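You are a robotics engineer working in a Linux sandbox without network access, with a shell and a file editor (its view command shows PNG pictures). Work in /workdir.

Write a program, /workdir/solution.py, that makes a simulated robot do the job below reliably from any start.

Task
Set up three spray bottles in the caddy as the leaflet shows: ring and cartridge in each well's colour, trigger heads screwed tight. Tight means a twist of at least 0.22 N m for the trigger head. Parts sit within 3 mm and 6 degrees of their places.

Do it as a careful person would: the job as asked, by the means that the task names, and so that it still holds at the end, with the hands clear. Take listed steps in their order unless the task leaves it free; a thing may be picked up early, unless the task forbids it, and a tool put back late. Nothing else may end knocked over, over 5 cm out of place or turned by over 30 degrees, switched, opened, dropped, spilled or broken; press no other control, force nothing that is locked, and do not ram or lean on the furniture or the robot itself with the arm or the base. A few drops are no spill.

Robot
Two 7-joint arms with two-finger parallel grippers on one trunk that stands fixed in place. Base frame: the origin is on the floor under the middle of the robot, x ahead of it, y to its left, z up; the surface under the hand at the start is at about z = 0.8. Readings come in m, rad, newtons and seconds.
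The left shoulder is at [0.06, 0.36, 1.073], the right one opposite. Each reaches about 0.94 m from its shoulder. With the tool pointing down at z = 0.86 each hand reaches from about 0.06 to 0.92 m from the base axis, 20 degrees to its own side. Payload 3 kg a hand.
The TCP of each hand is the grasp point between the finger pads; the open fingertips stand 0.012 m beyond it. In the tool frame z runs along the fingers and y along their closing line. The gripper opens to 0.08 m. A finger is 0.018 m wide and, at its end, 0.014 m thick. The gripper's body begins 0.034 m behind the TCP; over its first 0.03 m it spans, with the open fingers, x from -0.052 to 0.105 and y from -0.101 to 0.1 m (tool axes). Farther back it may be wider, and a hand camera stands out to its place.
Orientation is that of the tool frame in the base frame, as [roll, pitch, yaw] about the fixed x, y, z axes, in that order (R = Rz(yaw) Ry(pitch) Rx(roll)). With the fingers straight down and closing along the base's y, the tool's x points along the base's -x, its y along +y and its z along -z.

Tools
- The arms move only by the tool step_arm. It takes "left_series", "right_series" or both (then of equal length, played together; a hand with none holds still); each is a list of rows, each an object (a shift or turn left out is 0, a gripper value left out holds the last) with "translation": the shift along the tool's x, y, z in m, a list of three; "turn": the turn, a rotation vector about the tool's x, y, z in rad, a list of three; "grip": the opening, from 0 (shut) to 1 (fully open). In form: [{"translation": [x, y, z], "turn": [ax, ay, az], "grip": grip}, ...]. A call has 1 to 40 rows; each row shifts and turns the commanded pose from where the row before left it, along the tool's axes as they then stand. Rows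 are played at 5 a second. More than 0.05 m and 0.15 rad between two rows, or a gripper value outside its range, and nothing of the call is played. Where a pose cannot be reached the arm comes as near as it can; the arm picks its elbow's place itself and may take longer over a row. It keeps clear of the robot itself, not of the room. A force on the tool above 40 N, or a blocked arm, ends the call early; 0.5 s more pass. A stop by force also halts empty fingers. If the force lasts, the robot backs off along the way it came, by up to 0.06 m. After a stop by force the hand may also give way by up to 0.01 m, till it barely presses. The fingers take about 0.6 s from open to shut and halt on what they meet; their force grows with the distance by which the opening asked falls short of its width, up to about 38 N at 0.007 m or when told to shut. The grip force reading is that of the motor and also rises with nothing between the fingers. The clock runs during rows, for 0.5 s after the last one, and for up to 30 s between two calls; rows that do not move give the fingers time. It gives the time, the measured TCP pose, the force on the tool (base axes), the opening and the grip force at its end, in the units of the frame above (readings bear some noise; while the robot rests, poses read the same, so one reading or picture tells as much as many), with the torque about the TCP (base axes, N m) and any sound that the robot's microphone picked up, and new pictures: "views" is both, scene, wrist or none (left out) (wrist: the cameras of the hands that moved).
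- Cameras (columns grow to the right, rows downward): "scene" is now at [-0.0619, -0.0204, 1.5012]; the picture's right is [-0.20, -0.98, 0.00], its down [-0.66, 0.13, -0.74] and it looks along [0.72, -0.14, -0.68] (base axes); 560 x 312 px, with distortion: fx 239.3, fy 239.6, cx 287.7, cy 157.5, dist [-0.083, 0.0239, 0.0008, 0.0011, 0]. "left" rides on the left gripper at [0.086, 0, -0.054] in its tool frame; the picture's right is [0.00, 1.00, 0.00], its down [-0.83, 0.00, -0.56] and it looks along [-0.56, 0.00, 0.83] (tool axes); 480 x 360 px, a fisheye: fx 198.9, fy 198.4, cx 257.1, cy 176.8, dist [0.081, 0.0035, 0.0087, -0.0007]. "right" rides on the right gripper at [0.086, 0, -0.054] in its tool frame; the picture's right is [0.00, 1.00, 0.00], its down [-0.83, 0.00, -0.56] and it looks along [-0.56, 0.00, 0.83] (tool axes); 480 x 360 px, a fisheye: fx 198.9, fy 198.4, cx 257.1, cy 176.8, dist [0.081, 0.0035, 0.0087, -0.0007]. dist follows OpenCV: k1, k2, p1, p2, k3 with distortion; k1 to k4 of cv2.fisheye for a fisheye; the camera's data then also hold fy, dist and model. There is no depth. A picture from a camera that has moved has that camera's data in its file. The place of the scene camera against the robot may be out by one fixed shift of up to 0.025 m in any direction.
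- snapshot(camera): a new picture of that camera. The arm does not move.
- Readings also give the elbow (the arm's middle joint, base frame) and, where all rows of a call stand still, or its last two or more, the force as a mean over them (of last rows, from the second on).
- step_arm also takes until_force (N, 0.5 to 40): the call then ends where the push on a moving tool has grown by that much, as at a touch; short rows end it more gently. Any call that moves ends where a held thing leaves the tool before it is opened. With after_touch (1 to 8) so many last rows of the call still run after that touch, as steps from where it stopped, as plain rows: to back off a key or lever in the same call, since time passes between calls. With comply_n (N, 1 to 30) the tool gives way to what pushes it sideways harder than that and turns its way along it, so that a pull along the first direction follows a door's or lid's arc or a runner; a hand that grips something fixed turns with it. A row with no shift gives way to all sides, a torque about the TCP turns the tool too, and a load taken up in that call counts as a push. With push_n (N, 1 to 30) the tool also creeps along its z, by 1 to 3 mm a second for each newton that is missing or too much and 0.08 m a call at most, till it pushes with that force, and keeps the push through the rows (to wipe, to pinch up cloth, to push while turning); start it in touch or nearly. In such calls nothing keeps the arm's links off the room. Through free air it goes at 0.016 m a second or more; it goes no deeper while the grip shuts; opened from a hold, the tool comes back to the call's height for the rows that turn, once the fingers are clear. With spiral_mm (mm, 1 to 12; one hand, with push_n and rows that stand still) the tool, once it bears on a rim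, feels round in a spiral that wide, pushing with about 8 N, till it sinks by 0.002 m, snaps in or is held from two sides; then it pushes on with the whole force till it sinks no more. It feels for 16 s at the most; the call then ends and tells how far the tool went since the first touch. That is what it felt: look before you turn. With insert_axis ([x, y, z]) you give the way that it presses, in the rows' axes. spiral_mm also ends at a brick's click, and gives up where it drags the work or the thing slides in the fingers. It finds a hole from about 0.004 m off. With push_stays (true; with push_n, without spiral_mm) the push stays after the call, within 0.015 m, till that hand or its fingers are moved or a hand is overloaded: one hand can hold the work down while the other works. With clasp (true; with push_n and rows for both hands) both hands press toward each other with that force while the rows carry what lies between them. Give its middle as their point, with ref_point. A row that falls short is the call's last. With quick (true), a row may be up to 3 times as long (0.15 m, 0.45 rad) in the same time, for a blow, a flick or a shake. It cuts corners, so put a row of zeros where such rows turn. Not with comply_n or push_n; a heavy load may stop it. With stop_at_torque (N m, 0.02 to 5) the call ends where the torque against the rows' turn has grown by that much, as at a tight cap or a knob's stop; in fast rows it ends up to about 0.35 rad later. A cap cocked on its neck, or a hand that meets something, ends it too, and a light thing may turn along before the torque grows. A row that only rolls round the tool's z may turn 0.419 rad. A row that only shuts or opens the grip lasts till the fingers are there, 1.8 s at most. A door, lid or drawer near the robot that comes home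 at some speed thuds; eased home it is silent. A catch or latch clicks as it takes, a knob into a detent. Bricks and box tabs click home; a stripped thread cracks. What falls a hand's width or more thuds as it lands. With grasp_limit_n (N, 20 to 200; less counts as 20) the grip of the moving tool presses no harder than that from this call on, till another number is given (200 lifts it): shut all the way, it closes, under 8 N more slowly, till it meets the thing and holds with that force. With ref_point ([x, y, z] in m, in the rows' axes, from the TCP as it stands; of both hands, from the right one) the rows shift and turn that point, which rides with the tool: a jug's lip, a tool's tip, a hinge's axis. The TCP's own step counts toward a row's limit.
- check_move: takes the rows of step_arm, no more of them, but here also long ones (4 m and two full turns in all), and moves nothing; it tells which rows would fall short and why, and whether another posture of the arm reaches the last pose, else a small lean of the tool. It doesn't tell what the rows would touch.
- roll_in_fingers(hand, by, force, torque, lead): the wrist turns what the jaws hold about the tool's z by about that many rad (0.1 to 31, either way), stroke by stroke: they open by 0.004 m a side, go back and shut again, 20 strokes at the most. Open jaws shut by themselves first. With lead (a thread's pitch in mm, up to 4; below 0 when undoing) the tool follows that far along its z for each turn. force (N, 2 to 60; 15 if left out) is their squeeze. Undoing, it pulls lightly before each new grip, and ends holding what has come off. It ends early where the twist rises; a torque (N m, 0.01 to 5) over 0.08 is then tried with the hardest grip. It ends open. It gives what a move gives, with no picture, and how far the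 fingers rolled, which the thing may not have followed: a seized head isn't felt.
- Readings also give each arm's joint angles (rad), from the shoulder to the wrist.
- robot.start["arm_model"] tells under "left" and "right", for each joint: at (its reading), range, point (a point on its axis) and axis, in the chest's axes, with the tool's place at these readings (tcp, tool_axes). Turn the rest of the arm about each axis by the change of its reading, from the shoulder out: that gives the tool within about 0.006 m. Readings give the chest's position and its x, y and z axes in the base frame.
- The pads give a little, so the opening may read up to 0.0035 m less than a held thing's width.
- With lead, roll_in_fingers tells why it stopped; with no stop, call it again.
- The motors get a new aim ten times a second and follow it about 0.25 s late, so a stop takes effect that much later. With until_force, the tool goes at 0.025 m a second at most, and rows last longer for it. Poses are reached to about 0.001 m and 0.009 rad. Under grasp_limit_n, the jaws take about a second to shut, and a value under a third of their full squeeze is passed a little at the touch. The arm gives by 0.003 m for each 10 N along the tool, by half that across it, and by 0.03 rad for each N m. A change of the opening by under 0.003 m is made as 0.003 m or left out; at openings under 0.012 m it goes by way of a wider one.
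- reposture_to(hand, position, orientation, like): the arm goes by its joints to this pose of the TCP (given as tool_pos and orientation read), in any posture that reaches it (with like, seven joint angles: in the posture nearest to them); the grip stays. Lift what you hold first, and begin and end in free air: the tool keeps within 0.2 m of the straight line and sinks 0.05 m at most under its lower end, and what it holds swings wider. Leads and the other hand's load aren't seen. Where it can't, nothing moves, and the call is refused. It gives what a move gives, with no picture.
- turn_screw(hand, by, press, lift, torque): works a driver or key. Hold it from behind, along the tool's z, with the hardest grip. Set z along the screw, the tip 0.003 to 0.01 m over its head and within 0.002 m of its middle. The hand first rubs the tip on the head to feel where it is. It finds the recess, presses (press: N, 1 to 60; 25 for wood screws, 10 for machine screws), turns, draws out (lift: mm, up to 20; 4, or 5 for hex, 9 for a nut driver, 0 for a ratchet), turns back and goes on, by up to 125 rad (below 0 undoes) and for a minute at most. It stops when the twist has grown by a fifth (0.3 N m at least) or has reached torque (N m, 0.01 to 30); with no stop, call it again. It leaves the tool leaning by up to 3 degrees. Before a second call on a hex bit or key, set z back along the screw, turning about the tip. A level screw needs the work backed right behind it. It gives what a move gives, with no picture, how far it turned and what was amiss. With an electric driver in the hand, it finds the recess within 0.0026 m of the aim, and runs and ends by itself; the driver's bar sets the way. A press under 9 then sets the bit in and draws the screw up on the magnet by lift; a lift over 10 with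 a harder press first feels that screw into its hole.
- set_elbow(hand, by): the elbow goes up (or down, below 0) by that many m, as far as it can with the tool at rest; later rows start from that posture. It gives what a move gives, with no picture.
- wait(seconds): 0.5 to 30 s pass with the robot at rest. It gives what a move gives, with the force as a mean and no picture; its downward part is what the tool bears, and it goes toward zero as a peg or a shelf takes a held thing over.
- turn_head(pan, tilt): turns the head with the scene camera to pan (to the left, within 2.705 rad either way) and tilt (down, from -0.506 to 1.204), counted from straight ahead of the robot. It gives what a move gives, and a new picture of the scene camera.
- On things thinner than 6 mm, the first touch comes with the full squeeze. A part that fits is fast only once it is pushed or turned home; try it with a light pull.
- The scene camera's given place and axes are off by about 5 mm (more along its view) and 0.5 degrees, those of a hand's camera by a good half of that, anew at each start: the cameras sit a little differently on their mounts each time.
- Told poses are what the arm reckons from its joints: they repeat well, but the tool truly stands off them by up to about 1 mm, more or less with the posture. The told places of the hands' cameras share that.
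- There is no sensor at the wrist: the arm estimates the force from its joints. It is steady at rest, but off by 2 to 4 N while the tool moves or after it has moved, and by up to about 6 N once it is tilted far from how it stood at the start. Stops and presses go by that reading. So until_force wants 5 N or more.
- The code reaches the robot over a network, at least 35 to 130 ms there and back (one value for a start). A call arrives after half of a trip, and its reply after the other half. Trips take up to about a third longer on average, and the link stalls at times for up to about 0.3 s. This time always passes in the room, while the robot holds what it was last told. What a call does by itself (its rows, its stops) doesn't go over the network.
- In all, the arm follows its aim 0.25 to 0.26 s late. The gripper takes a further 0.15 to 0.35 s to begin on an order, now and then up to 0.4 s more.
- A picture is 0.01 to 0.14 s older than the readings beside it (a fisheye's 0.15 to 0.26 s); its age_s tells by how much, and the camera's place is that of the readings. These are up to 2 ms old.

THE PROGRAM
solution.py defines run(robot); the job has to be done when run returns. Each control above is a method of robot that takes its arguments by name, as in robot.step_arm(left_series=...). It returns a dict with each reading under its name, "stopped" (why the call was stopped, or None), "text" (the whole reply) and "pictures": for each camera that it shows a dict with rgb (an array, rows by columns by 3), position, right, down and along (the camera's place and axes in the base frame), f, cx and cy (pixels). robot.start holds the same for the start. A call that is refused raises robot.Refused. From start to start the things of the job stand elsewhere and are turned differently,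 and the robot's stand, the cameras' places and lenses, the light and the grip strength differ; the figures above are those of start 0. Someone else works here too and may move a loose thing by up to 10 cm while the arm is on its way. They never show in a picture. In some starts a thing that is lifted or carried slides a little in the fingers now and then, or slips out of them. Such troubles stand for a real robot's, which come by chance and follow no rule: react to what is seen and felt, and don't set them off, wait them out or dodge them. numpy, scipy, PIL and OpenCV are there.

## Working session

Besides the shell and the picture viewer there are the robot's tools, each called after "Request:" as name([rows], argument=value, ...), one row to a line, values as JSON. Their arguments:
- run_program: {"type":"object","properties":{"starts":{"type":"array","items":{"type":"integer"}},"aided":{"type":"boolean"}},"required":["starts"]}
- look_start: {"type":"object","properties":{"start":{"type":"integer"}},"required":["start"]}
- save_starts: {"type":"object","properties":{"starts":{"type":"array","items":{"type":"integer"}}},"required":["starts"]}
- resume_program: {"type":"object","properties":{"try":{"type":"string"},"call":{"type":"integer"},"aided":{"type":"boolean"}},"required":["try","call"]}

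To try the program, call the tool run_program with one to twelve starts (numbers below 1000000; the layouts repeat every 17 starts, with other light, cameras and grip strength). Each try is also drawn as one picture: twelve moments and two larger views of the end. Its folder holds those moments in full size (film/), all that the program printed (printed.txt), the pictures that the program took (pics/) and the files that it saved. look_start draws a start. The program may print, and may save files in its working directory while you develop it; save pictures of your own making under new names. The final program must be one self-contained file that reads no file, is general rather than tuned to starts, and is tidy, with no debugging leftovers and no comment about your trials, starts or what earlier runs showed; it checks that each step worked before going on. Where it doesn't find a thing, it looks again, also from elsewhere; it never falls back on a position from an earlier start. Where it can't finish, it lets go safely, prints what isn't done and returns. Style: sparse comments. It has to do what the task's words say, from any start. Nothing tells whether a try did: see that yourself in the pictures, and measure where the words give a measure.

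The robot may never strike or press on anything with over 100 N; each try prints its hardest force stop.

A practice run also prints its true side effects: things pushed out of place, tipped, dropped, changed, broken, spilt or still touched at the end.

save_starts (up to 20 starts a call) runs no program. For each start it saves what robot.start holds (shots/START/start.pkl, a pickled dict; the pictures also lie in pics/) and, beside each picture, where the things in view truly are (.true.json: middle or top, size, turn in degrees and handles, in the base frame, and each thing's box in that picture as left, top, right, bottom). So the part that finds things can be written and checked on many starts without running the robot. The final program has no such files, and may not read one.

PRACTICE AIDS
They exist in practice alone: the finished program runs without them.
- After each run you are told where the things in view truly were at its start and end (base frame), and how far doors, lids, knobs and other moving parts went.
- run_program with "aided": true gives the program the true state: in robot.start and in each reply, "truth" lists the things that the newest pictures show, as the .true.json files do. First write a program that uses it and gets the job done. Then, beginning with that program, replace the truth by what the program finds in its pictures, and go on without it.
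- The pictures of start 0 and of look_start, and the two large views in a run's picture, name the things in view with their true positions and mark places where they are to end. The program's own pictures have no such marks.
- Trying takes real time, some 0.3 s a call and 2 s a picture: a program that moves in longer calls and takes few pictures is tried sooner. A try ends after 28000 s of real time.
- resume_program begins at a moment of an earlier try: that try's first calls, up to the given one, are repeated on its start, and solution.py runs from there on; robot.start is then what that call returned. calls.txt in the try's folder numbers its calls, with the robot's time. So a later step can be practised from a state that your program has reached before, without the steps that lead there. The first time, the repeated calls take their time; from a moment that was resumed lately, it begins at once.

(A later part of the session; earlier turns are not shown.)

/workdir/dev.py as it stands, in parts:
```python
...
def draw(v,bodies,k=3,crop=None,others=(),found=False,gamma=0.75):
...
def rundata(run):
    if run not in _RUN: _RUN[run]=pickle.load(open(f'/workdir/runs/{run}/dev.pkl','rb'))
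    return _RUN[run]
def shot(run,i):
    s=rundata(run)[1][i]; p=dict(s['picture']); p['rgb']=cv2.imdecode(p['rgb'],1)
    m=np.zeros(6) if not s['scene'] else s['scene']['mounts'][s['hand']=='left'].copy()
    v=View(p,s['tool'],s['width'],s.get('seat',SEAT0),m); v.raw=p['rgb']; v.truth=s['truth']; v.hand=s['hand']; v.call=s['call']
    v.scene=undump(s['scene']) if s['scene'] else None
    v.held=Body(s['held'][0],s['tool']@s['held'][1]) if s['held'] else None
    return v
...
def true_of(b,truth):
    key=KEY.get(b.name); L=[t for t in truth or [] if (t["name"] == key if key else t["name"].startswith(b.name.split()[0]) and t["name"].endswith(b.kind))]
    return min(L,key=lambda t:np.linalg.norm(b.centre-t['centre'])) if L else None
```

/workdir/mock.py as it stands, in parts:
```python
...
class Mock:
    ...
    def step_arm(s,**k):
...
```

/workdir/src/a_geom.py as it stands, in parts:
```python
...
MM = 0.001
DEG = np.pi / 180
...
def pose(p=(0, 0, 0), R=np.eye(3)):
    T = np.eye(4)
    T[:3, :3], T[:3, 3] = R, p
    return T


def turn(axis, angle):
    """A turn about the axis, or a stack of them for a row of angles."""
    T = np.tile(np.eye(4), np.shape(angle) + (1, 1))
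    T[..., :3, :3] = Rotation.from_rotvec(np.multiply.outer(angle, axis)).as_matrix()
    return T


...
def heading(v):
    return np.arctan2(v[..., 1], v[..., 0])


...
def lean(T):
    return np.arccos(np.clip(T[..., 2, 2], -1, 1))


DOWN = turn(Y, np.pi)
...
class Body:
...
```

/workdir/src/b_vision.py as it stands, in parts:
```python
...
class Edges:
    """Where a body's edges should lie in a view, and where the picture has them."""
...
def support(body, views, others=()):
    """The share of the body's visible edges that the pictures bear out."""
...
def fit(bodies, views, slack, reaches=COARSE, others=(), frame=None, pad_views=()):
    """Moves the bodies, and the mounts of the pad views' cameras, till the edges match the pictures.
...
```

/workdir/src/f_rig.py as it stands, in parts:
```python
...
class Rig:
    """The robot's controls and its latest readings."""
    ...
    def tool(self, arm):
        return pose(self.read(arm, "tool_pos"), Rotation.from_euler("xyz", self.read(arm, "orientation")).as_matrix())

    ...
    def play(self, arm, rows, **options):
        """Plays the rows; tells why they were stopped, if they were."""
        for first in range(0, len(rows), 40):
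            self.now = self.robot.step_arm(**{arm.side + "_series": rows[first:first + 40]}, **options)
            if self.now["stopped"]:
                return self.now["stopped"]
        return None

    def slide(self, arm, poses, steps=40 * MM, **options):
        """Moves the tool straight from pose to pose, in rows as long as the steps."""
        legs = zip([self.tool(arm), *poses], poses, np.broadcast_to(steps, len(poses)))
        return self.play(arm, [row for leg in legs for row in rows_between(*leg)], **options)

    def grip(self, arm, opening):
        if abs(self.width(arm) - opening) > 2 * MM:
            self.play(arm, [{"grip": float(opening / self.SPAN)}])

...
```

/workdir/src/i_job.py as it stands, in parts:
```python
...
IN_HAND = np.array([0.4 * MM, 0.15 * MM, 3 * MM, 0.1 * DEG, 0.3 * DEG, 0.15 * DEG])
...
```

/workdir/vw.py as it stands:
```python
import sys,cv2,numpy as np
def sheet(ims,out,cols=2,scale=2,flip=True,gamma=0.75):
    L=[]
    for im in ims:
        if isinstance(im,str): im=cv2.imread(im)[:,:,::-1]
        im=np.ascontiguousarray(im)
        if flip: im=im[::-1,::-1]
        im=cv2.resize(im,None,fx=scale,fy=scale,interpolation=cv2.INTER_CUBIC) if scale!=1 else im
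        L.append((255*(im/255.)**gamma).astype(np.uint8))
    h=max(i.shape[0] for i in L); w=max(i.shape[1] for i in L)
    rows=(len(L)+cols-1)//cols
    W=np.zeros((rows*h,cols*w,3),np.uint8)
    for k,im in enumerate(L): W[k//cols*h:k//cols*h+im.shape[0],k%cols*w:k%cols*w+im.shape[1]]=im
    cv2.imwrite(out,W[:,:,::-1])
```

```bash
cd /workdir && cat runs/023_start10/log.txt | cut -c1-170 | grep -v "slide off" | sed -n '1,140p'
```

```text
[46 71s c51] FOUND hH[107 238]t99:0.77 hH[-142  114]t102:0.77 hH[ 100 -216]t101:0.76 rC[-151 -355]t0:0.76 gR[  14 -381]t0:0.74 bC[  68 -114]t0:0.74 bR[ 144 -311]t0:0.70 r
[46 71s c65] PLAN bottle [-149  307   58] -> well [ -35 -100    4] right cost 1 rough False w49 o66 z82 tilt 0/0
[51 110s c65]   track bottle #11 s0.61 d[0.3 0.3] 0.2 err[ 0.3  0.1 -0.4] tilt 0/0 yaw -12.0
[57 122s c66]   track caddy #12 s0.86 d[0.1 0. ] -0.1 err[ 0.2 -0.3 -1.4] tilt 0/0 yaw -90.0
[60 130s c66]   enter True left 0.1 w46.8 err[-0.4  0.5 -0. ] tilt 0/0 yaw 0.0
[64 136s c66]   track bottle #13 s0.66 d[-0.6  0.9] 0.0 err[ 0.4 -0.3 -0.3] tilt 0/0 yaw 0.0
[64 136s c66]   track bottle #13 s0.66 d[-0.  0.] 0.0 err[ 0.4 -0.3 -0.3] tilt 0/0 yaw 0.0
[64 136s c67] PLAN bottle [-40 377  58] -> well [-35 100   4] left cost 1 rough False w49 o66 z82 tilt 0/0
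[70 147s c68]   track bottle #14 s0.66 d[ 0.2 -0.1] 0.0 err[ 0.3  0.1 -0.4] tilt 0/0 yaw 165.0
[73 150s c68]   track bottle #15 s0.64 d[-0.1  0.1] 1.0 err[ 0.1  0.2 -0.4] tilt 0/0 yaw 165.0
[80 166s c69]   track caddy #16 s0.83 d[-0.7 -0. ] -0.2 err[-0.6 -0.3 -1.4] tilt 0/0 yaw -90.0
[83 173s c69]   enter True left 0.6 w46.8 err[ 0.1 -0.3 -0.1] tilt 0/0 yaw -1.0
[87 179s c69]   track bottle #17 s0.55 d[-0.3 -0.6] -0.0 err[ 0.5  0.2 -0.4] tilt 0/0 yaw 0.0
[87 179s c69]   track bottle #17 s0.55 d[-0.  0.] -0.0 err[ 0.5  0.2 -0.4] tilt 0/0 yaw 0.0
[87 179s c69] PLAN bottle [97 76 58] -> well [-36   0   4] right cost 2 rough False w49 o66 z82 tilt 0/0
[91 188s c70]   track bottle #18 s0.66 d[-0.2 -0.1] 0.9 err[ 0.1 -0.3 -0.4] tilt 0/0 yaw -45.0
[97 199s c70]   track caddy #19 s0.83 d[0.7 0.4] 0.2 err[ 0.2  0.1 -1.4] tilt 0/0 yaw -90.0
[100 206s c70]   enter True left 0.6 w46.8 err[0.4 0.2 0.6] tilt 0/0 yaw -1.0
[104 212s c71]   track bottle #20 s0.66 d[-0.7  0.5] 0.0 err[ 0.5 -0.3 -0.4] tilt 0/0 yaw -1.0
[104 212s c71]   track bottle #20 s0.66 d[0. 0.] 0.0 err[ 0.5 -0.3 -0.4] tilt 0/0 yaw -1.0
[104 212s c73] PLAN green ring [  14 -381    6] -> well [-36 -99  91] right cost 3 rough False w44 o58 z14 tilt 0/0
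[110 222s c73]   track green ring #21 s0.71 d[-0.1  0.3] 0.0 err[ 0.2 -0.4  0.2] tilt 0/0 yaw 104.0
[118 238s c74]   track caddy #22 s0.74 d[ 0.5 -0.1] -0.0 err[ 0.7  0.  -1.4] tilt 0/0 yaw -90.0
[118 238s c74]   track bottle #22 s0.55 d[-0.3 -0.3] 0.0 err[ 0.6 -0.4 -0.3] tilt 0/0 yaw 0.0
[121 244s c74]   enter True left -0.7 w43.2 err[-0.1  0.7 -0.5] tilt 0/0 yaw 177.0
[125 250s c74]   track green ring #23 s0.70 d[ 0.5 -0.1] -0.0 err[ 0.1 -0.4  0.7] tilt 0/0 yaw 177.0
[125 250s c76] PLAN red ring [ -31 -264    6] -> well [-35 100  91] right cost 3 rough False w44 o58 z14 tilt 0/0
[128 255s c76]   track red ring #24 s0.69 d[0.2 0.5] 0.0 err[ 0.4 -0.1  0.3] tilt 0/0 yaw -171.0
[136 270s c77]   track caddy #25 s0.77 d[-0.6  0.1] -0.0 err[ 0.   0.1 -1.4] tilt 0/0 yaw -90.0
[136 270s c77]   track bottle #25 s0.60 d[-0.5 -0.4] -0.0 err[ 0.5  0.2 -0.4] tilt 0/0 yaw 0.0
[139 276s c77]   enter True left -0.3 w42.8 err[0.2 0.5 0.2] tilt 0/0 yaw -123.0
[143 282s c78]   track red ring #26 s0.64 d[ 0.2 -0.5] -0.0 err[ 0.6 -0.3  0.6] tilt 0/0 yaw -123.0
[143 282s c78] PLAN blue ring [ 144 -311    6] -> well [-36   1  91] right cost 3 rough False w44 o58 z14 tilt 0/0
[148 290s c79]   track blue ring #27 s0.74 d[-0.1  0.2] -0.0 err[ 0.  -0.2  0.2] tilt 0/0 yaw -126.0
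[156 304s c80]   track caddy #28 s0.84 d[ 0.3 -0.6] 0.0 err[ 0.4 -0.5 -1.4] tilt 0/0 yaw -90.0
[156 304s c80]   track bottle #28 s0.46 d[-0.2  0.4] 0.0 err[ 0.5 -0.6 -0.4] tilt 0/0 yaw -1.0
[159 311s c80]   enter True left -0.2 w43.2 err[0.1 0.1 0. ] tilt 0/0 yaw -50.0
[163 317s c80]   track blue ring #29 s0.68 d[0.1 0. ] -0.0 err[0.6 0.4 0.6] tilt 0/0 yaw -49.0
[163 317s c82] PLAN red cartridge [-151 -355   25] -> well [-35  99  88] right cost 2 rough False w28 o42 z48 tilt 0/0
[167 323s c83]   track red cartridge #30 s0.62 d[-1.6  0.1] 0.0 err[-1.1 -0.3  0.3] tilt 0/0 yaw 51.0
[174 337s c83]   track caddy #31 s0.71 d[-0.6  0.2] 0.1 err[-0.3 -0.4 -1.4] tilt 0/0 yaw -90.0
[174 337s c83]   track red ring #31 s0.65 d[0.1 0.3] 0.0 err[ 0.2 -0.5  0.6] tilt 0/0 yaw -123.0
[177 345s c83]   enter True left -0.5 w26.4 err[-1.2 -0.   0.1] tilt 0/1 yaw 36.0
[181 351s c83]   track red cartridge #32 s0.64 d[1.5 0.6] -0.0 err[ 1.5 -0.4 -0.5] tilt 0/0 yaw 35.0
[181 351s c85] PLAN blue cartridge [  68 -114   25] -> well [-36   1  88] right cost 5 rough False w28 o42 z54 tilt 0/0
[193 375s c86]   track caddy #34 s0.64 d[0.5 0.3] -0.0 err[ 0.2 -0.  -1.4] tilt 0/0 yaw -90.0
[193 375s c86]   track blue ring #34 s0.67 d[ 0.1 -0.6] 0.0 err[0.6 0.3 0.6] tilt 0/0 yaw -49.0
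[196 382s c86]   enter True left -0.8 w26.4 err[-0.2 -0.3 -0.8] tilt 0/1 yaw -136.0
[200 388s c86]   track blue cartridge #35 s0.71 d[0.6 0.7] 0.0 err[ 1.1  0.  -0.5] tilt 0/0 yaw -136.0
[200 388s c86] PLAN green cartridge [  72 -423    0] -> well [-36 -99  89] right cost 8 rough False w28 o42 z49 tilt 14/75
[203 392s c87]   track green cartridge #36 s0.43 d[-1.1  3.3] -0.3 err[-0.4  2.3 -0.2] tilt 89/86 yaw -5.0
[203 392s c87] TROUBLE the green cartridge is no longer where it was
[217 416s c89] FOUND hH[108 238]t99:0.77 hH[-141  114]t102:0.77 hH[ 101 -216]t101:0.76 gC[  72 -422]t83:0.61 missing [] fixed 2
[217 416s c90] PLAN green cartridge [  72 -422    1] -> well [-35 -99  88] right cost 5 rough False w28 o42 z48 tilt 8/75
[223 429s c90]   track green cartridge #41 s0.50 d[-0.1 -0.1] 0.0 err[-0.   0.2  1.1] tilt 83/86 yaw -5.0
[232 447s c90]   track caddy #42 s0.82 d[0.  1.6] -0.1 err[ 0.3  1.5 -1.4] tilt 0/0 yaw -90.0
[232 447s c91]   track green ring #42 s0.68 d[ 0.1 -1.5] -0.0 err[-0.1 -0.5  0.7] tilt 0/0 yaw 177.0
[235 454s c91]   enter True left -0.8 w26.0 err[ 0.7 -0.3 -0.3] tilt 0/3 yaw 117.0
[239 460s c91]   track green cartridge #43 s0.19 d[ 0.6 -0.4] -0.0 err[ 0.9 -0.8 -0.4] tilt 0/0 yaw 118.0
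[239 460s c91] TROUBLE the green cartridge is not where it was put
[255 486s c93] FOUND hH[107 238]t99:0.77 hH[-142  114]t102:0.77 hH[ 101 -216]t101:0.76 missing [] fixed 2
[255 486s c95] PLAN head [ 101 -216   25] -> post [ 115 -120    4] right cost 10 rough False w36 o45 z103 tilt 16/85
[261 498s c95]   track head #48 s0.82 d[-0.8  0.2] -0.2 err[-1.3  0.1  1. ] tilt 101/101 yaw 170.0
[269 514s c98]   tube s0.80 [-0.  -0.1 -0. ] [ 0.  -0.   0.1]
[269 514s c98]   grip #49 w34.8 s0.66 [-0.6 -0.2  1.2] [0.  0.1 0.1] err[-0.4 -0.8 -0. ] tilt 0/0 yaw -106.0
[269 514s c98]   track post #49 s0.82 d[-0.6 -0.4] 0.0 
[272 527s c98]   enter True left -1.2 w34.8 err[-0.4 -0.8 -0. ] tilt 0/0 yaw -106.0
[276 533s c98]   track head #50 s0.60 d[0.1 1.1] -2.0 err[-0.2  1.  -0.8] tilt 0/0 yaw -106.0
[276 533s c98] PLAN head [ 102 -116   81] -> well [ -36 -101   18] right cost 3 rough False w21 o44 z149 tilt 0/0
[281 539s c99]   track head #51 s0.66 d[-0.  -1.4] 1.5 err[-0.3 -0.4 -0.8] tilt 0/0 yaw -106.0
[287 554s c100]   tube s0.12 [0. 0. 0.] [0. 0. 0.]
[287 554s c100]   grip #52 w19.2 s0.52 [-0.2  0.  -1. ] [-0.  -0.1 -0. ] err[-0.7  0.1  0.5] tilt 0/1 yaw 166.0
[287 554s c100]   track caddy #52 s0.51 d[-0.3 -1. ] 0.2 err[-0.3 -1.1 -1.3] tilt 0/0 yaw -90.0
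[287 554s c100]   track green cartridge #52 s0.71 d[-0.6  2.2] -0.0 err[-0.6 -0.8 -0.4] tilt 0/0 yaw 118.0
[290 567s c100]   enter True left 1.2 w19.2 err[-0.7  0.1  0.5] tilt 0/1 yaw 166.0
[290 567s c100]   SCREW from -103.9 z0.9785 j7 1.94
[292 577s c100]   twist 177 z0.9754 tq 0.16 w19.2
[294 587s c100]   twist 181 z0.9702 tq 0.03 w21.2
[296 597s c100]   twist 181 z0.9679 tq 0.13 w21.2
[298 605s c100]   twist 43 z0.9671 tq 0.17 w21.2
[299 605s c100]   stop: step_arm stopped in row 19 (right hand): the torque grew by the amount asked; the commanded pose is
[299 609s c100]   twist 46 z0.9669 tq 0.22 w21.6
[301 612s c100]   tighten True steps 2 tq 0.62
[301 612s c100]   SCREWED to -14.1
[305 618s c101]   track head #53 s0.55 d[1.6 0.2] -2.5 err[ 0.9 -0.6 -1.6] tilt 0/0 yaw -93.0
[305 618s c101]   track head #53 s0.54 d[-0.  0.] -0.1 err[ 0.9 -0.6 -1.6] tilt 0/0 yaw -93.0
[305 618s c116] PLAN head [-142  114   25] -> mat [ 125 -328   39] right cost 10 rough True w59 o67 z124 tilt 10/11
[310 639s c116]   track head #54 s0.86 d[-0.   0.3] -0.2 err[0.2 0.1 0.6] tilt 102/101 yaw 59.0
[319 658s c118]   grip #55 w60.8 s0.49 [-0.   0.1 -1. ] [ 0.1 -1.4 -0.1] err[-0.  -0.6  0.6] tilt 101/102 yaw 163.0
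[320 658s c118]   stop: step_arm stopped in row 11 (right hand): F; the
[320 662s c118]   enter True left 1.1 w60.8 err[-0.  -0.6  0.6] tilt 101/102 yaw 163.0
[324 668s c118]   track head #56 s0.75 d[0.6 0.7] 0.5 err[0.7 0.2 0. ] tilt 101/101 yaw 157.0
[324 668s c119] PLAN head [  50 -314   24] -> post [ 115 -120    4] right cost 5 rough False w36 o45 z103 tilt 21/80
[328 674s c119]   track head #57 s0.79 d[-0.6 -0.2] -0.5 err[0.1 0.1 0. ] tilt 101/101 yaw 157.0
[335 688s c122]   tube s0.63 [-0.   0.4 -0. ] [-0.  -0.  -0.2]
[335 688s c122]   grip #58 w34.8 s0.52 [-0.5  0.4 -1.5] [-0.  -0.2 -0.2] err[ 0.2 -0.3  0.5] tilt 0/0 yaw -104.0
[335 688s c122]   track post #58 s0.72 d[-0.7 -0.1] 0.0 
[338 702s c122]   enter True left 1.2 w34.8 err[ 0.2 -0.3  0.5] tilt 0/0 yaw -104.0
[342 708s c123]   track head #59 s0.58 d[-0.1  1.4] -0.7 err[-0.5  1.6 -0.8] tilt 0/0 yaw -105.0
[342 708s c123] PLAN head [ 102 -115   81] -> well [-36  -1  18] right cost 7 rough False w21 o44 z149 tilt 0/0
[350 720s c123]   track head #60 s0.69 d[-0.2 -1.5] 0.1 err[-0.6  0.1 -0.8] tilt 0/0 yaw -105.0
[356 735s c125]   tube s0.85 [ 2.5 -3.3 -0. ] [1.3 0.9 0. ]
[356 735s c125]   grip #61 w18.4 s0.61 [-0.3 -3.6 -1. ] [ 1.3 -0.1  0. ] err[ 0.7 -0.3 -0.4] tilt 1/1 yaw 166.0
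[356 735s c125]   track caddy #61 s0.76 d[0.4 0.8] -0.3 err[ 0.1 -0.3 -1.3] tilt 0/0 yaw -90.0
[356 735s c125]   track blue cartridge #61 s0.92 d[-0.7 -0.2] -0.0 err[ 0.3 -0.4 -0.4] tilt 0/0 yaw -136.0
[359 748s c125]   enter True left 0.8 w18.4 err[ 0.7 -0.3 -0.4] tilt 1/1 yaw 166.0
[359 748s c125]   SCREW from -104.1 z0.9793 j7 -1.02
[360 754s c125]   twist 170 z0.9779 tq 0.15 w18.4
[362 764s c126]   twist 179 z0.9700 tq 0.12 w21.2
[364 773s c126]   twist 180 z0.9685 tq 0.16 w21.2
[366 781s c126]   twist 52 z0.9670 tq 0.16 w21.6
[367 781s c126]   stop: step_arm stopped in row 18 (right hand): the torque grew by the amount asked; the commanded pose is
[367 786s c126]   twist 46 z0.9669 tq 0.27 w21.6
[368 787s c126]   tighten True steps 1 tq 0.54
[368 787s c126]   SCREWED to -11.9
[372 793s c126]   track head #62 s0.59 d[ 1.5 -0. ] -1.1 err[ 1.1 -1.1 -1.6] tilt 0/0 yaw -92.0
[372 793s c127]   track head #62 s0.60 d[-0.  0.] 0.0 err[ 1.  -1.1 -1.6] tilt 0/0 yaw -92.0
[372 793s c134] PLAN head [107 238  21] -> mat [-75 389  39] left cost 12 rough False w36 o45 z101 tilt 10/4
[378 813s c135]   track head #63 s0.78 d[ 0.8 -1. ] 0.6 err[ 0.7  0.2 -0.2] tilt 99/99 yaw 0.0
[384 826s c138]   grip #64 w34.8 s0.78 [ 0.3 -0.5 -2.9] [-0.   0.8 -0.2] err[0.4 0.8 1.9] tilt 102/101 yaw -81.0
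[385 826s c138]   stop: step_arm stopped in row 11 (left hand): F; the 
[385 831s c138]   enter True left 1.3 w34.8 err[0.4 0.8 1.9] tilt 102/101 yaw -81.0
[389 837s c138]   track head #65 s0.75 d[-0.3 -1.5] 0.1 err[ 0.1 -0.4  0. ] tilt 101/101 yaw -83.0
[389 837s c139] PLAN head [-49 315  24] -> post [ 115 -120    4] right cost 5 rough False w36 o45 z103 tilt 21/80
[395 848s c140]   track head #66 s0.79 d[-0.  -0.1] 0.1 err[ 0.1 -0.5  0. ] tilt 101/101 yaw -83.0
[404 865s c146]   tube s0.77 [-0.  -0.7 -0.3] [ 0.1 -0.2  0.4]
[404 865s c146]   grip #67 w34.8 s0.53 [-0.3 -0.8 -1.9] [ 0.1 -0.8  0.4] err[ 0.3 -0.4  0. ] tilt 1/1 yaw -104.0
[404 865s c146]   track post #67 s0.70 d[-0.5 -0. ] -0.0 
[407 880s c146]   enter True left 1.6 w34.8 err[ 0.3 -0.4  0. ] tilt 1/1 yaw -104.0
[411 887s c147]   track head #68 s0.56 d[-0.1  1.3] 0.2 err[-0.3  1.7 -0.8] tilt 0/0 yaw -104.0
[411 887s c147] PLAN head [ 102 -115   81] -> well [-35  99  18] right cost 7 rough False w21 o44 z149 tilt 0/0
[419 899s c148]   track head #69 s0.70 d[-0.4 -1.4] -0.1 err[-0.7  0.2 -0.8] tilt 0/0 yaw -104.0
[426 916s c150]   tube s0.96 [ 1.3  2.2 -0. ] [-0.8  0.5 -0. ]
[426 916s c150]   grip #70 w18.4 s0.62 [ 0.6  2.4 -0.9] [-0.9 -0.1 -0. ] err[-0.3  0.1  0.5] tilt 1/1 yaw 166.0
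[426 916s c150]   track caddy #70 s0.76 d[-0.4  0.6] -0.1 err[ 0.8  0.3 -1.3] tilt 0/0 yaw -90.0
[426 916s c151]   track red cartridge #70 s0.87 d[-1.4 -0.2] 0.0 err[-0.2  1.  -0.4] tilt 0/0 yaw 37.0
[429 930s c151]   enter True left 1.0 w18.4 err[-0.3  0.1  0.5] tilt 1/1 yaw 166.0
[429 930s c151]   SCREW from -103.9 z0.9792 j7 -0.83
[430 934s c151]   twist 159 z0.9780 tq 0.18 w18.4
[432 943s c151]   twist 179 z0.9706 tq 0.18 w21.2
```

```bash
cd /workdir && cat > solution.py <<'EOF'
def run(robot):
    def tell(tag, r):
        for t in r.get("truth") or []:
            if t["name"].startswith("blue") and t["name"].endswith("ring") or t["name"] == "square bottle" and abs(t["centre"][2] - .874) < .03 and abs(t["centre"][1] - r["right_tool_pos"][1]) < .04:
                print(tag, t["name"], t["centre"], t["tilt"], r["right_tool_pos"], r["right_gripper_width"])
    tell("before", robot.step_arm(right_series=[{}], views="wrist"))
    tell("open", robot.step_arm(right_series=[{"grip": 58 / 80}, {}], views="wrist"))
    tell("still", robot.step_arm(right_series=[{}] * 5, views="wrist"))
    tell("up", robot.step_arm(right_series=[{"translation": [0, 0, -0.03]}] * 2, views="wrist"))
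EOF
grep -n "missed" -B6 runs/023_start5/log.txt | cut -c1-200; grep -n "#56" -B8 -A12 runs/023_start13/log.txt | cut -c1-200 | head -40
```

```text
30-[130 256s c82]   track bottle #24 s0.60 d[-0.5 -0.2] -0.0 err[-0.1 -0.6 -0.7] tilt 0/0 yaw 0.0
31-[133 263s c82]   enter True left -1.1 w42.8 err[ 0.1 -0.9 -1.6] tilt 0/0 yaw -73.0
32-[137 269s c83]   track blue ring #25 s0.67 d[-0.2  0.1] -0.0 err[ 0.6 -0.5  0.3] tilt 0/0 yaw -73.0
33-[137 269s c91] PLAN red ring [103 -59   6] -> mat [  30 -230    0] right cost 9 rough True w7 o20 z17 tilt 4/4
34-[143 284s c91]   track red ring #26 s0.79 d[ 0.  -0.5] 0.0 err[ 0.3 -1.   0.2] tilt 0/0 yaw -5.0
35-[146 287s c92]   track red ring #27 s0.79 d[0.3 0.3] 0.0 err[ 0.6 -0.7  0.2] tilt 0/0 yaw -5.0
36:[149 293s c92] TROUBLE the fingers missed the red ring
100-[318 664s c132]   grip #53 w35.0 s0.68 [-0.2 -0.1 -4.3] [-0.   1.5 -0.1] err[0.6 0.4 1.1] tilt 103/101 yaw -17.0
101-[319 664s c132]   stop: step_arm stopped in row 11 (right hand): F; the
102-[319 669s c132]   slide off [ 0.1 -0.3  1.8] [-0.1 -0.   0.2] [ 2.  -0.3  1.1]
103-[319 669s c132]   enter True left -0.2 w35.0 err[0.6 0.4 1.1] tilt 103/101 yaw -17.0
104-[323 675s c133]   track head #54 s0.72 d[-0.4 -1.4] 0.8 err[-0.5  0.6  0. ] tilt 101/101 yaw -22.0
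105-[323 675s c134] PLAN head [ -29 -247   24] -> post [ 115 -120    4] right cost 4 rough False w36 o45 z103 tilt 21/80
106-[327 684s c134]   track head #55 s0.76 d[ 0.7 -0.1] 0.1 err[0.2 0.4 0. ] tilt 101/101 yaw -22.0
107-[338 704s c137]   tube s0.67 [-0.3  1.1 -1.1] [-0.2 -0.6 -0.6]
108:[338 704s c137]   grip #56 w34.8 s0.48 [ 3.1  1.1 10.2] [-0.1  4.3 -0.6] err[-1.6  5.5  0.2] tilt 4/0 yaw -75.0
109:[338 704s c137]   track post #56 s0.78 d[ 0.  -0.6] -0.0 
110-[341 713s c137]   stop: step_arm stopped in row 22 (right hand): F; the
111-[341 718s c137]   slide off [ 0.1  0.4 15. ] [-0.1  0.1  0.2] [3.  0.  1.6]
112-[342 718s c138]   spiral clock: 724.0 left_tool_pos: [0.2999, 0.4499, 1.2501] left_orientation: [-3.14, -0.002, 3.14] left_wrist_force: [2.4, -0.8, 2.0] left_mean force: [1.91, -1.24, 0.97] left_t
113-[342 718s c138]   stop: step_arm stopped in row 3 (right hand): it sank and bears again, or is held from two sides; the com
114-[342 724s c138]   enter True left -9.4 w27.4 err[-1.6  5.5  0.2] tilt 4/0 yaw -75.0
115-[346 731s c138]   track head #57 s0.18 d[-3.6  5.5] 7.3 err[17.9 -4.8 56.8] tilt 0/101 yaw 179.0
116-[346 731s c138] TROUBLE the head is not where it was put
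117-[361 756s c144]   track head #61 s0.35 d[-1.5  0.1] 0.9 err[-0.8  0.6 -1.9] tilt 0/0 yaw -93.0
118-[361 756s c146] Traceback (most recent call last):
119-  File "solution.py", line 2019, in run
120-    try: job.run(); log("END")
121-         ~~~~~~~^^
```

Request:
resume_program(try="023_start6", call=162, aided=true)

```text
start 6: the program ran to its end; ended at 309 s after 4 calls; force stops 0; side effects: none; picture: runs/024_start6/film.png
truly, at the start (base frame, m): square bottle middle [0.677, -0.064, 0.87], turned 75.0 degrees; red code ring middle [0.587, -0.616, 0.818], turned -171.0 degrees; red refill cartridge middle [0.713, -0.457, 0.836], turned -1.0 degrees; square bottle middle [0.585, 0.098, 0.87], turned -22.0 degrees; blue code ring middle [0.644, -0.257, 0.818], turned -84.0 degrees; blue refill cartridge middle [0.715, -0.391, 0.836], turned -170.0 degrees; square bottle middle [0.677, 0.022, 0.87], turned -113.0 degrees; green code ring middle [0.481, -0.626, 0.816], turned -13.0 degrees; green refill cartridge middle [0.42, -0.598, 0.836], turned -11.0 degrees; trigger head middle [0.609, -0.153, 0.836], turned 66.0 degrees; trigger head middle [0.732, -0.314, 0.838], turned -52.0 degrees; trigger head middle [0.42, -0.294, 0.836], turned 29.0 degrees; bottle caddy middle [0.535, -0.23, 0.833], turned -90.0 degrees; bottle caddy board middle [0.57, -0.23, 0.863], turned -90.0 degrees; bottle caddy leaflet middle [0.594, 0.411, 0.933], turned -88.0 degrees; blue trigger middle [0.928, 0.023, 1.032], turned to -0.0 degrees (shut 0.0, open 30.0)
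truly, at the end (base frame, m): square bottle middle [0.535, -0.23, 0.874], turned 90.0 degrees; red code ring middle [0.535, -0.131, 0.908], turned -101.0 degrees; red refill cartridge middle [0.713, -0.457, 0.836], turned -1.0 degrees; square bottle middle [0.535, -0.131, 0.874], turned 0.0 degrees; blue code ring middle [0.534, -0.23, 0.93], turned 112.0 degrees; blue refill cartridge middle [0.715, -0.391, 0.836], turned -170.0 degrees; square bottle middle [0.535, -0.331, 0.874], turned 180.0 degrees; green code ring middle [0.535, -0.331, 0.908], turned 151.0 degrees; green refill cartridge middle [0.42, -0.598, 0.836], turned -11.0 degrees; trigger head middle [0.609, -0.153, 0.836], turned 66.0 degrees; trigger head middle [0.733, -0.313, 0.837], turned -52.0 degrees; trigger head middle [0.42, -0.294, 0.836], turned 29.0 degrees; bottle caddy middle [0.535, -0.23, 0.833], turned -90.0 degrees; bottle caddy board middle [0.57, -0.23, 0.863], turned -90.0 degrees; sponge middle [0.84, -0.31, 0.816]; nail brush middle [0.85, -0.44, 0.817], turned -20.0 degrees
truly, parts that move: blue trigger turns from 0 (shut) to 30 (open) degrees: -0 at the start, -0 to -0 on the way, -0 at the end; right double base unit door turns from 0 (shut) to 108 (open) degrees: 0 at the start, 0 to 0 on the way, 0 at the end
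before square bottle [0.536, -0.23, 0.874] 1 [0.5364, -0.2296, 0.9394] 0.0431
before blue code ring [0.535, -0.229, 0.931] 15 [0.5364, -0.2296, 0.9394] 0.0431
open square bottle [0.535, -0.23, 0.874] 0 [0.5364, -0.2295, 0.9393] 0.0581
open blue code ring [0.534, -0.23, 0.93] 14 [0.5364, -0.2295, 0.9393] 0.0581
still square bottle [0.535, -0.23, 0.874] 0 [0.5364, -0.2295, 0.9393] 0.0581
still blue code ring [0.534, -0.23, 0.93] 14 [0.5364, -0.2295, 0.9393] 0.0581
up square bottle [0.535, -0.23, 0.874] 0 [0.5514, -0.2302, 0.9971] 0.0581
up blue code ring [0.534, -0.23, 0.93] 14 [0.5514, -0.2302, 0.9971] 0.0581
```

```bash
cd /workdir && ls runs/024_start6 runs/024_start6/pics && python -c "
import cv2,glob
f=sorted(glob.glob('runs/024_start6/pics/*right*.png'))
ims=[cv2.resize(cv2.imread(x)[90:290,160:360],None,fx=2.5,fy=2.5,interpolation=cv2.INTER_CUBIC) for x in (f[-2],f[-1])]
cv2.imwrite('v/a.png',cv2.hconcat(ims))"
```

```text
runs/024_start6:
calls.txt
film
film.png
pics
printed.txt
solution.py

runs/024_start6/pics:
194_right.json
194_right.png
195_right.json
195_right.png
196_right.json
196_right.png
197_right.json
197_right.png
```

View /workdir/v/a.png

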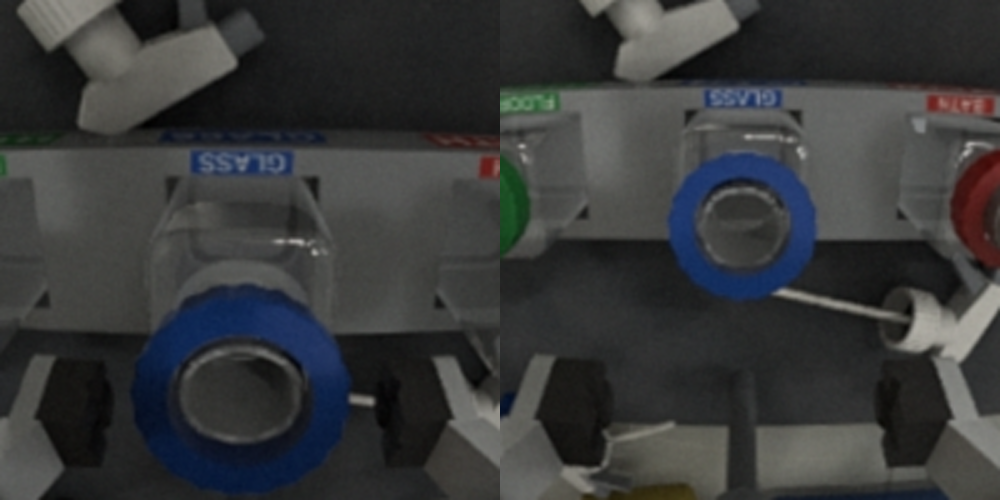

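```bash
cd /workdir && cat src/a_geom.py src/d_arm.py src/f_rig.py > solution.py && cat >> solution.py <<'EOF'
def run(robot):
    rig = Rig.__new__(Rig); rig.robot, rig.now = robot, robot.start
    class A: side = "right"
    arm = A()
    def tell(tag):
        r = robot.step_arm(right_series=[{}], views="wrist")
        for t in r.get("truth") or []:
            if t["name"].startswith("blue") and t["name"].endswith("ring") or t["name"] == "square bottle" and abs(t["centre"][2] - .874) < .03 and abs(t["centre"][1] - r["right_tool_pos"][1]) < .04:
                print(tag, t["name"], t["centre"], t["tilt"], r["right_tool_pos"], r["right_gripper_width"], r["right_wrist_force"])
    rig.play(arm, [{"grip": 58 / 80}, {}])
    T = rig.tool(arm); yaw = heading(T[:3, 1]) - np.pi / 2
    at = lambda z: pose((.5355, -.23, z)) @ turn(Z, yaw) @ DOWN
    rig.slide(arm, [at(.97)]); rig.grip(arm, 32 * MM); tell("above")
    for z in (.952, .948, .944, .94, .932):
        print(rig.slide(arm, [at(z)], 2 * MM, until_force=7)); tell(z)
    rig.slide(arm, [at(1.0)]); tell("end")
EOF
```

```text
(no output)
```

Request:
resume_program(try="023_start6", call=162, aided=true)

```text
start 6: the program ran to its end; ended at 322 s after 16 calls; force stops 0; side effects: none; picture: runs/025_start6/film.png
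truly, at the start (base frame, m): square bottle middle [0.677, -0.064, 0.87], turned 75.0 degrees; red code ring middle [0.587, -0.616, 0.818], turned -171.0 degrees; red refill cartridge middle [0.713, -0.457, 0.836], turned -1.0 degrees; square bottle middle [0.585, 0.098, 0.87], turned -22.0 degrees; blue code ring middle [0.644, -0.257, 0.818], turned -84.0 degrees; blue refill cartridge middle [0.715, -0.391, 0.836], turned -170.0 degrees; square bottle middle [0.677, 0.022, 0.87], turned -113.0 degrees; green code ring middle [0.481, -0.626, 0.816], turned -13.0 degrees; green refill cartridge middle [0.42, -0.598, 0.836], turned -11.0 degrees; trigger head middle [0.609, -0.153, 0.836], turned 66.0 degrees; trigger head middle [0.732, -0.314, 0.838], turned -52.0 degrees; trigger head middle [0.42, -0.294, 0.836], turned 29.0 degrees; bottle caddy middle [0.535, -0.23, 0.833], turned -90.0 degrees; bottle caddy board middle [0.57, -0.23, 0.863], turned -90.0 degrees; bottle caddy leaflet middle [0.594, 0.411, 0.933], turned -88.0 degrees; blue trigger middle [0.928, 0.023, 1.032], turned to -0.0 degrees (shut 0.0, open 30.0)
truly, at the end (base frame, m): square bottle middle [0.535, -0.23, 0.874], turned 90.0 degrees; red code ring middle [0.535, -0.131, 0.908], turned -101.0 degrees; red refill cartridge middle [0.713, -0.457, 0.836], turned -1.0 degrees; square bottle middle [0.535, -0.131, 0.874], turned 0.0 degrees; blue code ring middle [0.534, -0.231, 0.908], turned 112.0 degrees; blue refill cartridge middle [0.715, -0.391, 0.836], turned -170.0 degrees; square bottle middle [0.535, -0.331, 0.874], turned 180.0 degrees; green code ring middle [0.535, -0.331, 0.908], turned 151.0 degrees; green refill cartridge middle [0.42, -0.598, 0.836], turned -11.0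 degrees; trigger head middle [0.609, -0.153, 0.836], turned 66.0 degrees; trigger head middle [0.733, -0.313, 0.837], turned -52.0 degrees; trigger head middle [0.42, -0.294, 0.836], turned 29.0 degrees; bottle caddy middle [0.535, -0.23, 0.833], turned -90.0 degrees; bottle caddy board middle [0.57, -0.23, 0.863], turned -90.0 degrees; sponge middle [0.84, -0.31, 0.816]; nail brush middle [0.85, -0.44, 0.817], turned -20.0 degrees
truly, parts that move: blue trigger turns from 0 (shut) to 30 (open) degrees: -0 at the start, -0 to -0 on the way, -0 at the end
above square bottle [0.535, -0.23, 0.874] 0 [0.5347, -0.2305, 0.9694] 0.0321 [0.4, 1.8, -1.0]
above blue code ring [0.534, -0.23, 0.931] 15 [0.5347, -0.2305, 0.9694] 0.0321 [0.4, 1.8, -1.0]
None
0.952 square bottle [0.535, -0.23, 0.874] 0 [0.5355, -0.2294, 0.9525] 0.0321 [1.5, 0.5, -1.9]
0.952 blue code ring [0.534, -0.231, 0.908] 0 [0.5355, -0.2294, 0.9525] 0.0321 [1.5, 0.5, -1.9]
None
0.948 square bottle [0.535, -0.23, 0.874] 0 [0.5363, -0.2301, 0.9481] 0.0321 [-0.3, 1.7, -1.0]
0.948 blue code ring [0.534, -0.231, 0.908] 0 [0.5363, -0.2301, 0.9481] 0.0321 [-0.3, 1.7, -1.0]
None
0.944 square bottle [0.535, -0.23, 0.874] 0 [0.5351, -0.2298, 0.9445] 0.0321 [-0.9, 2.1, -0.5]
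0.944 blue code ring [0.534, -0.231, 0.908] 0 [0.5351, -0.2298, 0.9445] 0.0321 [-0.9, 2.1, -0.5]
None
0.94 square bottle [0.535, -0.23, 0.874] 0 [0.5359, -0.2301, 0.9402] 0.0321 [-0.5, 1.6, -1.2]
0.94 blue code ring [0.534, -0.231, 0.908] 0 [0.5359, -0.2301, 0.9402] 0.0321 [-0.5, 1.6, -1.2]
None
0.932 square bottle [0.535, -0.23, 0.874] 0 [0.5357, -0.2299, 0.9317] 0.0321 [1.3, 1.5, -0.8]
0.932 blue code ring [0.534, -0.231, 0.908] 0 [0.5357, -0.2299, 0.9317] 0.0321 [1.3, 1.5, -0.8]
end square bottle [0.535, -0.23, 0.874] 0 [0.5354, -0.2301, 1.0002] 0.0321 [-0.8, 1.1, -1.4]
end blue code ring [0.534, -0.231, 0.908] 0 [0.5354, -0.2301, 1.0002] 0.0321 [-0.8, 1.1, -1.4]
```

```bash
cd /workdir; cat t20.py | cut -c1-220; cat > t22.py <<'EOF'
from dev import *
import glob
ims=[]
for run in sorted(glob.glob('runs/023_*')):
    run=os.path.basename(run); S=rundata(run)[1]
    for i,s in enumerate(S):
        if s['held'] and s['held'][0]=='head':
            v=shot(run,i); b=v.held
            if lean(b.T)>20*DEG: continue
            t=true_of(b,v.truth); tube=Body('tube',b.T)
            print(run,i,'tooltilt %.0f'%(180-lean(v.tool)/DEG),'s %.2f tube %.2f'%(support(b,[v]),support(tube,[v])),'err',np.round((b.centre-t['centre'])*1000,1),t['tilt'])
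            if lean(v.tool)<150*DEG: ims.append(cv2.resize(draw(v,[b],2)[60:720,200:820],(372,396)))
while len(ims)%5: ims.append(ims[0]*0)
cv2.imwrite('v/a.png',cv2.vconcat([cv2.hconcat(ims[k:k+5]) for k in range(0,len(ims),5)])[...,::-1])
EOF
python t22.py
```

```text
from dev import *
np.set_printoptions(precision=1)
class O: pass
for run in sys.argv[1:]:
    SH=rundata(run)[1]; last=None
    for i,s in enumerate(SH[:46]):
        if not s['held']: last=None; continue
        if last is not None: continue
        last=1; v=cshot(run,i); t=true_of(v.held,v.truth)
        if t is None or v.held.kind in('ring',): continue
        j=Job.__new__(Job); j.holding=lambda:True; j.grip=s['held'][1]; p=j.plan=O(); p.body=v.held; p.goal=O(); p.goal.kind='well'; p.pick=np.eye(4); p.hold=DOWN
        t0=time.time(); j.check_grip(v); b=v.held.at(v.tool@j.grip); R=v.tool[:3,:3]
        print(run[9:],i,b.kind[:4],(v.held.centre-t['centre'])@R*1000,(b.centre-t['centre'])@R*1000,'%.2f'%support(b,[v]),'t%.1f/%d'%(lean(b.T)/DEG,t['tilt']),'%.1fs'%(time.time()-t0),'tube %.2f'%support(Body('tube',b.T)
023_start10 49 tooltilt 85 s 0.47 tube 0.58 err [-0.6 -1.8  0.6] 0
023_start10 52 tooltilt 0 s 0.34 tube 0.17 err [-0.7  0.2 -0.4] 1
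023_start10 58 tooltilt 80 s 0.12 tube 0.16 err [0.4 0.9 0.9] 0
023_start10 61 tooltilt 0 s 0.17 tube 0.17 err [-1.   0.1 -1.4] 1
023_start10 67 tooltilt 80 s 0.53 tube 0.28 err [ 0.6  0.4 -0.1] 1
023_start10 70 tooltilt 0 s 0.33 tube 0.08 err [ 1.   0.5 -0.5] 1
023_start13 42 tooltilt 80 s 0.21 tube 0.51 err [0.1 0.1 1.2] 0
023_start13 43 tooltilt 81 s 0.24 tube 0.21 err [ 0.8 -0.9  0.2] 2
023_start13 50 tooltilt 0 s 0.40 tube 0.09 err [1.  0.  0.3] 1
023_start13 56 tooltilt 80 s 0.34 tube 0.54 err [-0.5  0.7 -0.7] 0
023_start16 51 tooltilt 80 s 0.49 tube 0.72 err [ 0.3 -0.2  0.2] 0
023_start16 54 tooltilt 0 s 0.13 tube 0.14 err [-83.7  34.9 146.7] 0
023_start5 46 tooltilt 80 s 0.33 tube 0.81 err [-0.1  0.  -0.7] 0
023_start5 49 tooltilt 0 s 0.40 tube 0.05 err [-0.2 -0.6 -1.1] 0
023_start8 42 tooltilt 80 s 0.51 tube 0.74 err [-0.5  0.2  1.3] 1
023_start8 45 tooltilt 0 s 0.40 tube 0.60 err [ 0.6  1.5 -1.6] 0
023_start8 51 tooltilt 80 s 0.43 tube 0.82 err [0.1 0.4 1.3] 0
023_start8 54 tooltilt 0 s 0.34 tube 0.18 err [ 0.8  1.2 -1. ] 1
023_start8 60 tooltilt 80 s 0.46 tube 0.32 err [0.  0.3 0.4] 1
```

View /workdir/v/a.png

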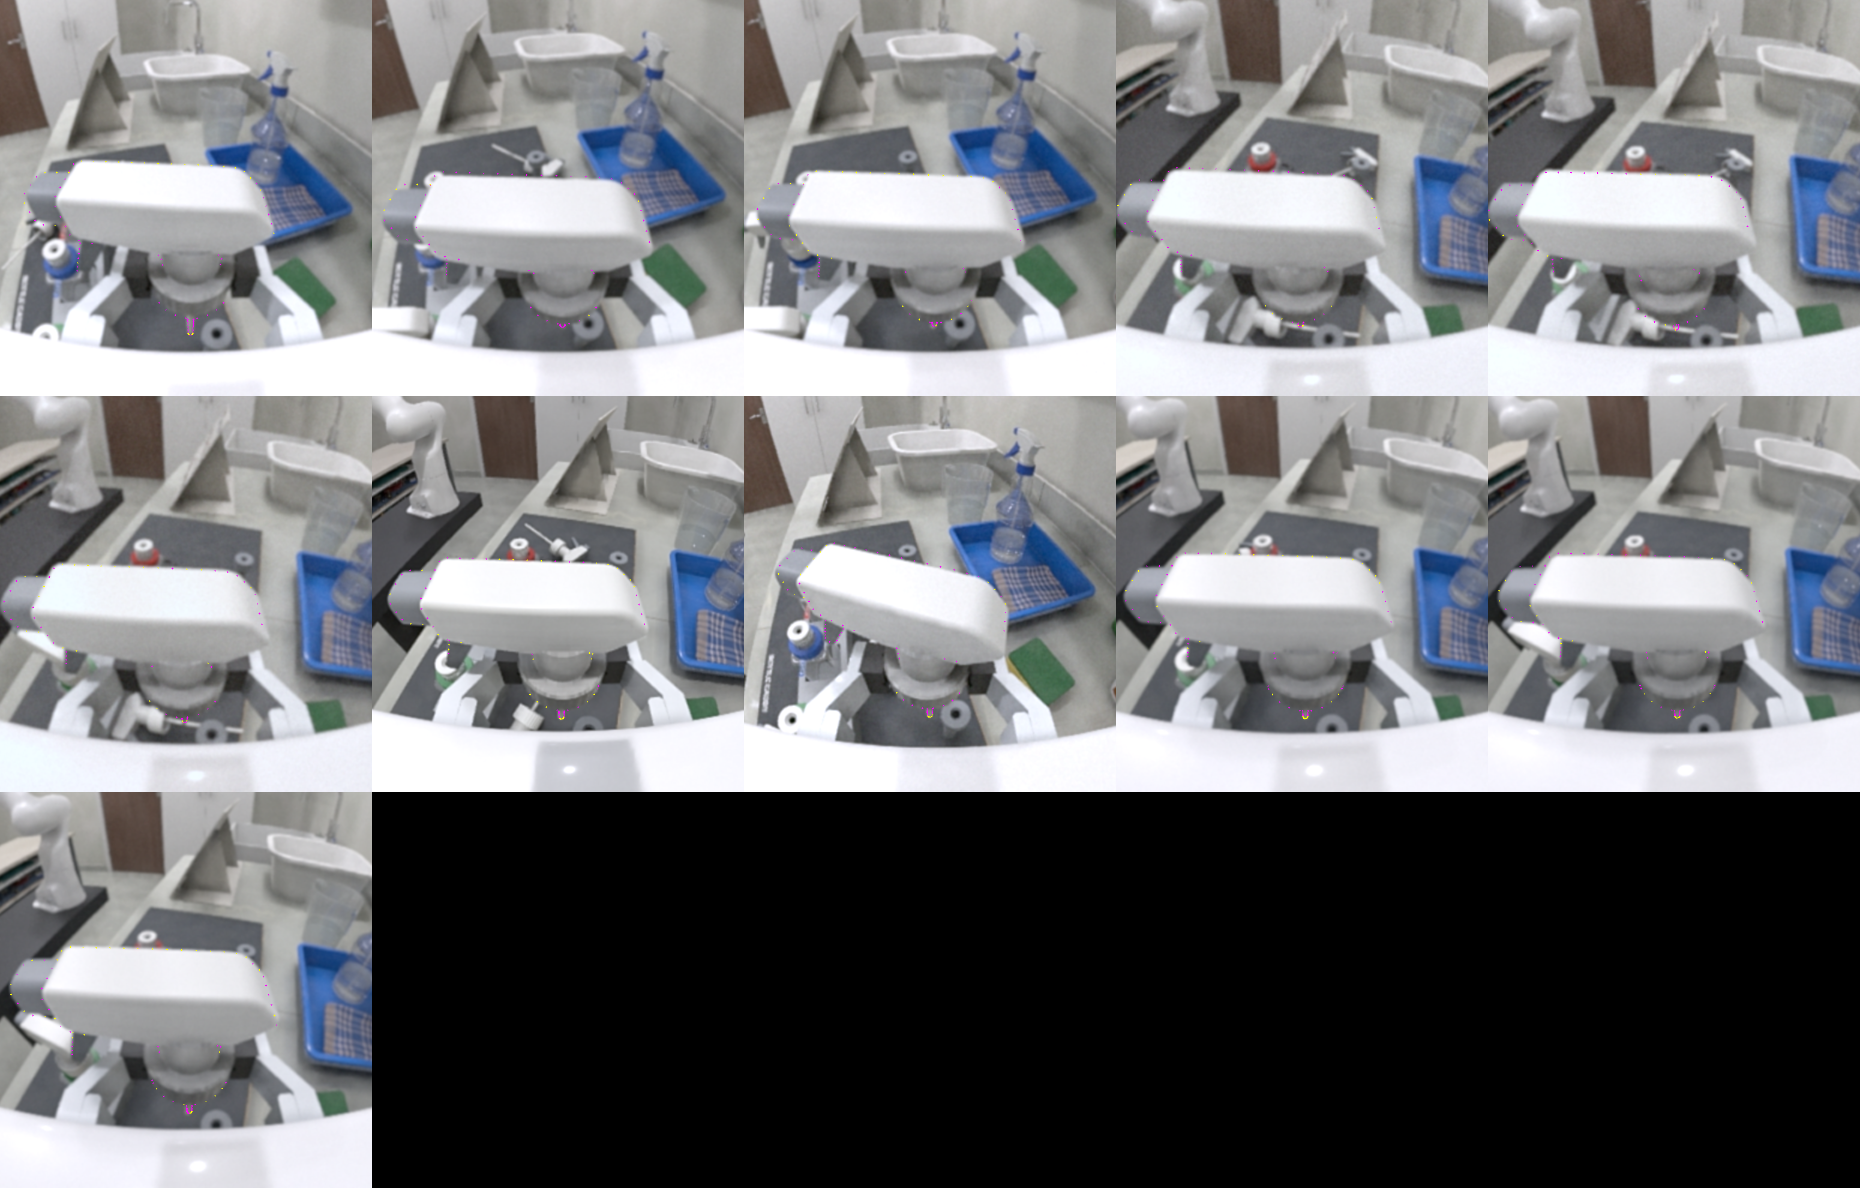

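```bash
cd /workdir && cat > t23.py <<'EOF'
from dev import *
ims=[]
for run,i in (('023_start10',49),('023_start13',56),('023_start10',52),('023_start8',54)):
    v=shot(run,i); b=v.held
    fit([b],[v],IN_HAND*(2.5,1,1,1,3,1),(6,4,2.5,1.5),frame=v.tool)
    im=cv2.resize((255*np.clip(v.rgb/1.3,0,1)**.75).astype(np.uint8),None,fx=3,fy=3,interpolation=cv2.INTER_CUBIC)
    e=Edges(b,v,3)
    for p,n,m,t in zip(e.uv,e.normal,e.miss,e.trust):
        cv2.circle(im,tuple(np.round(((p+.5)*3-.5)).astype(int)),2,(0,200,0) if t*np.exp(-(m/.9)**2)>.4 else (255,0,255),-1)
    ims.append(im[250:950,220:1020] if i in(49,56) else im[250:950,370:1170])
cv2.imwrite('v/a.png',cv2.vconcat([cv2.hconcat(ims[:2]),cv2.hconcat(ims[2:])])[...,::-1])
EOF
python t23.py
```

```text
(no output)
```

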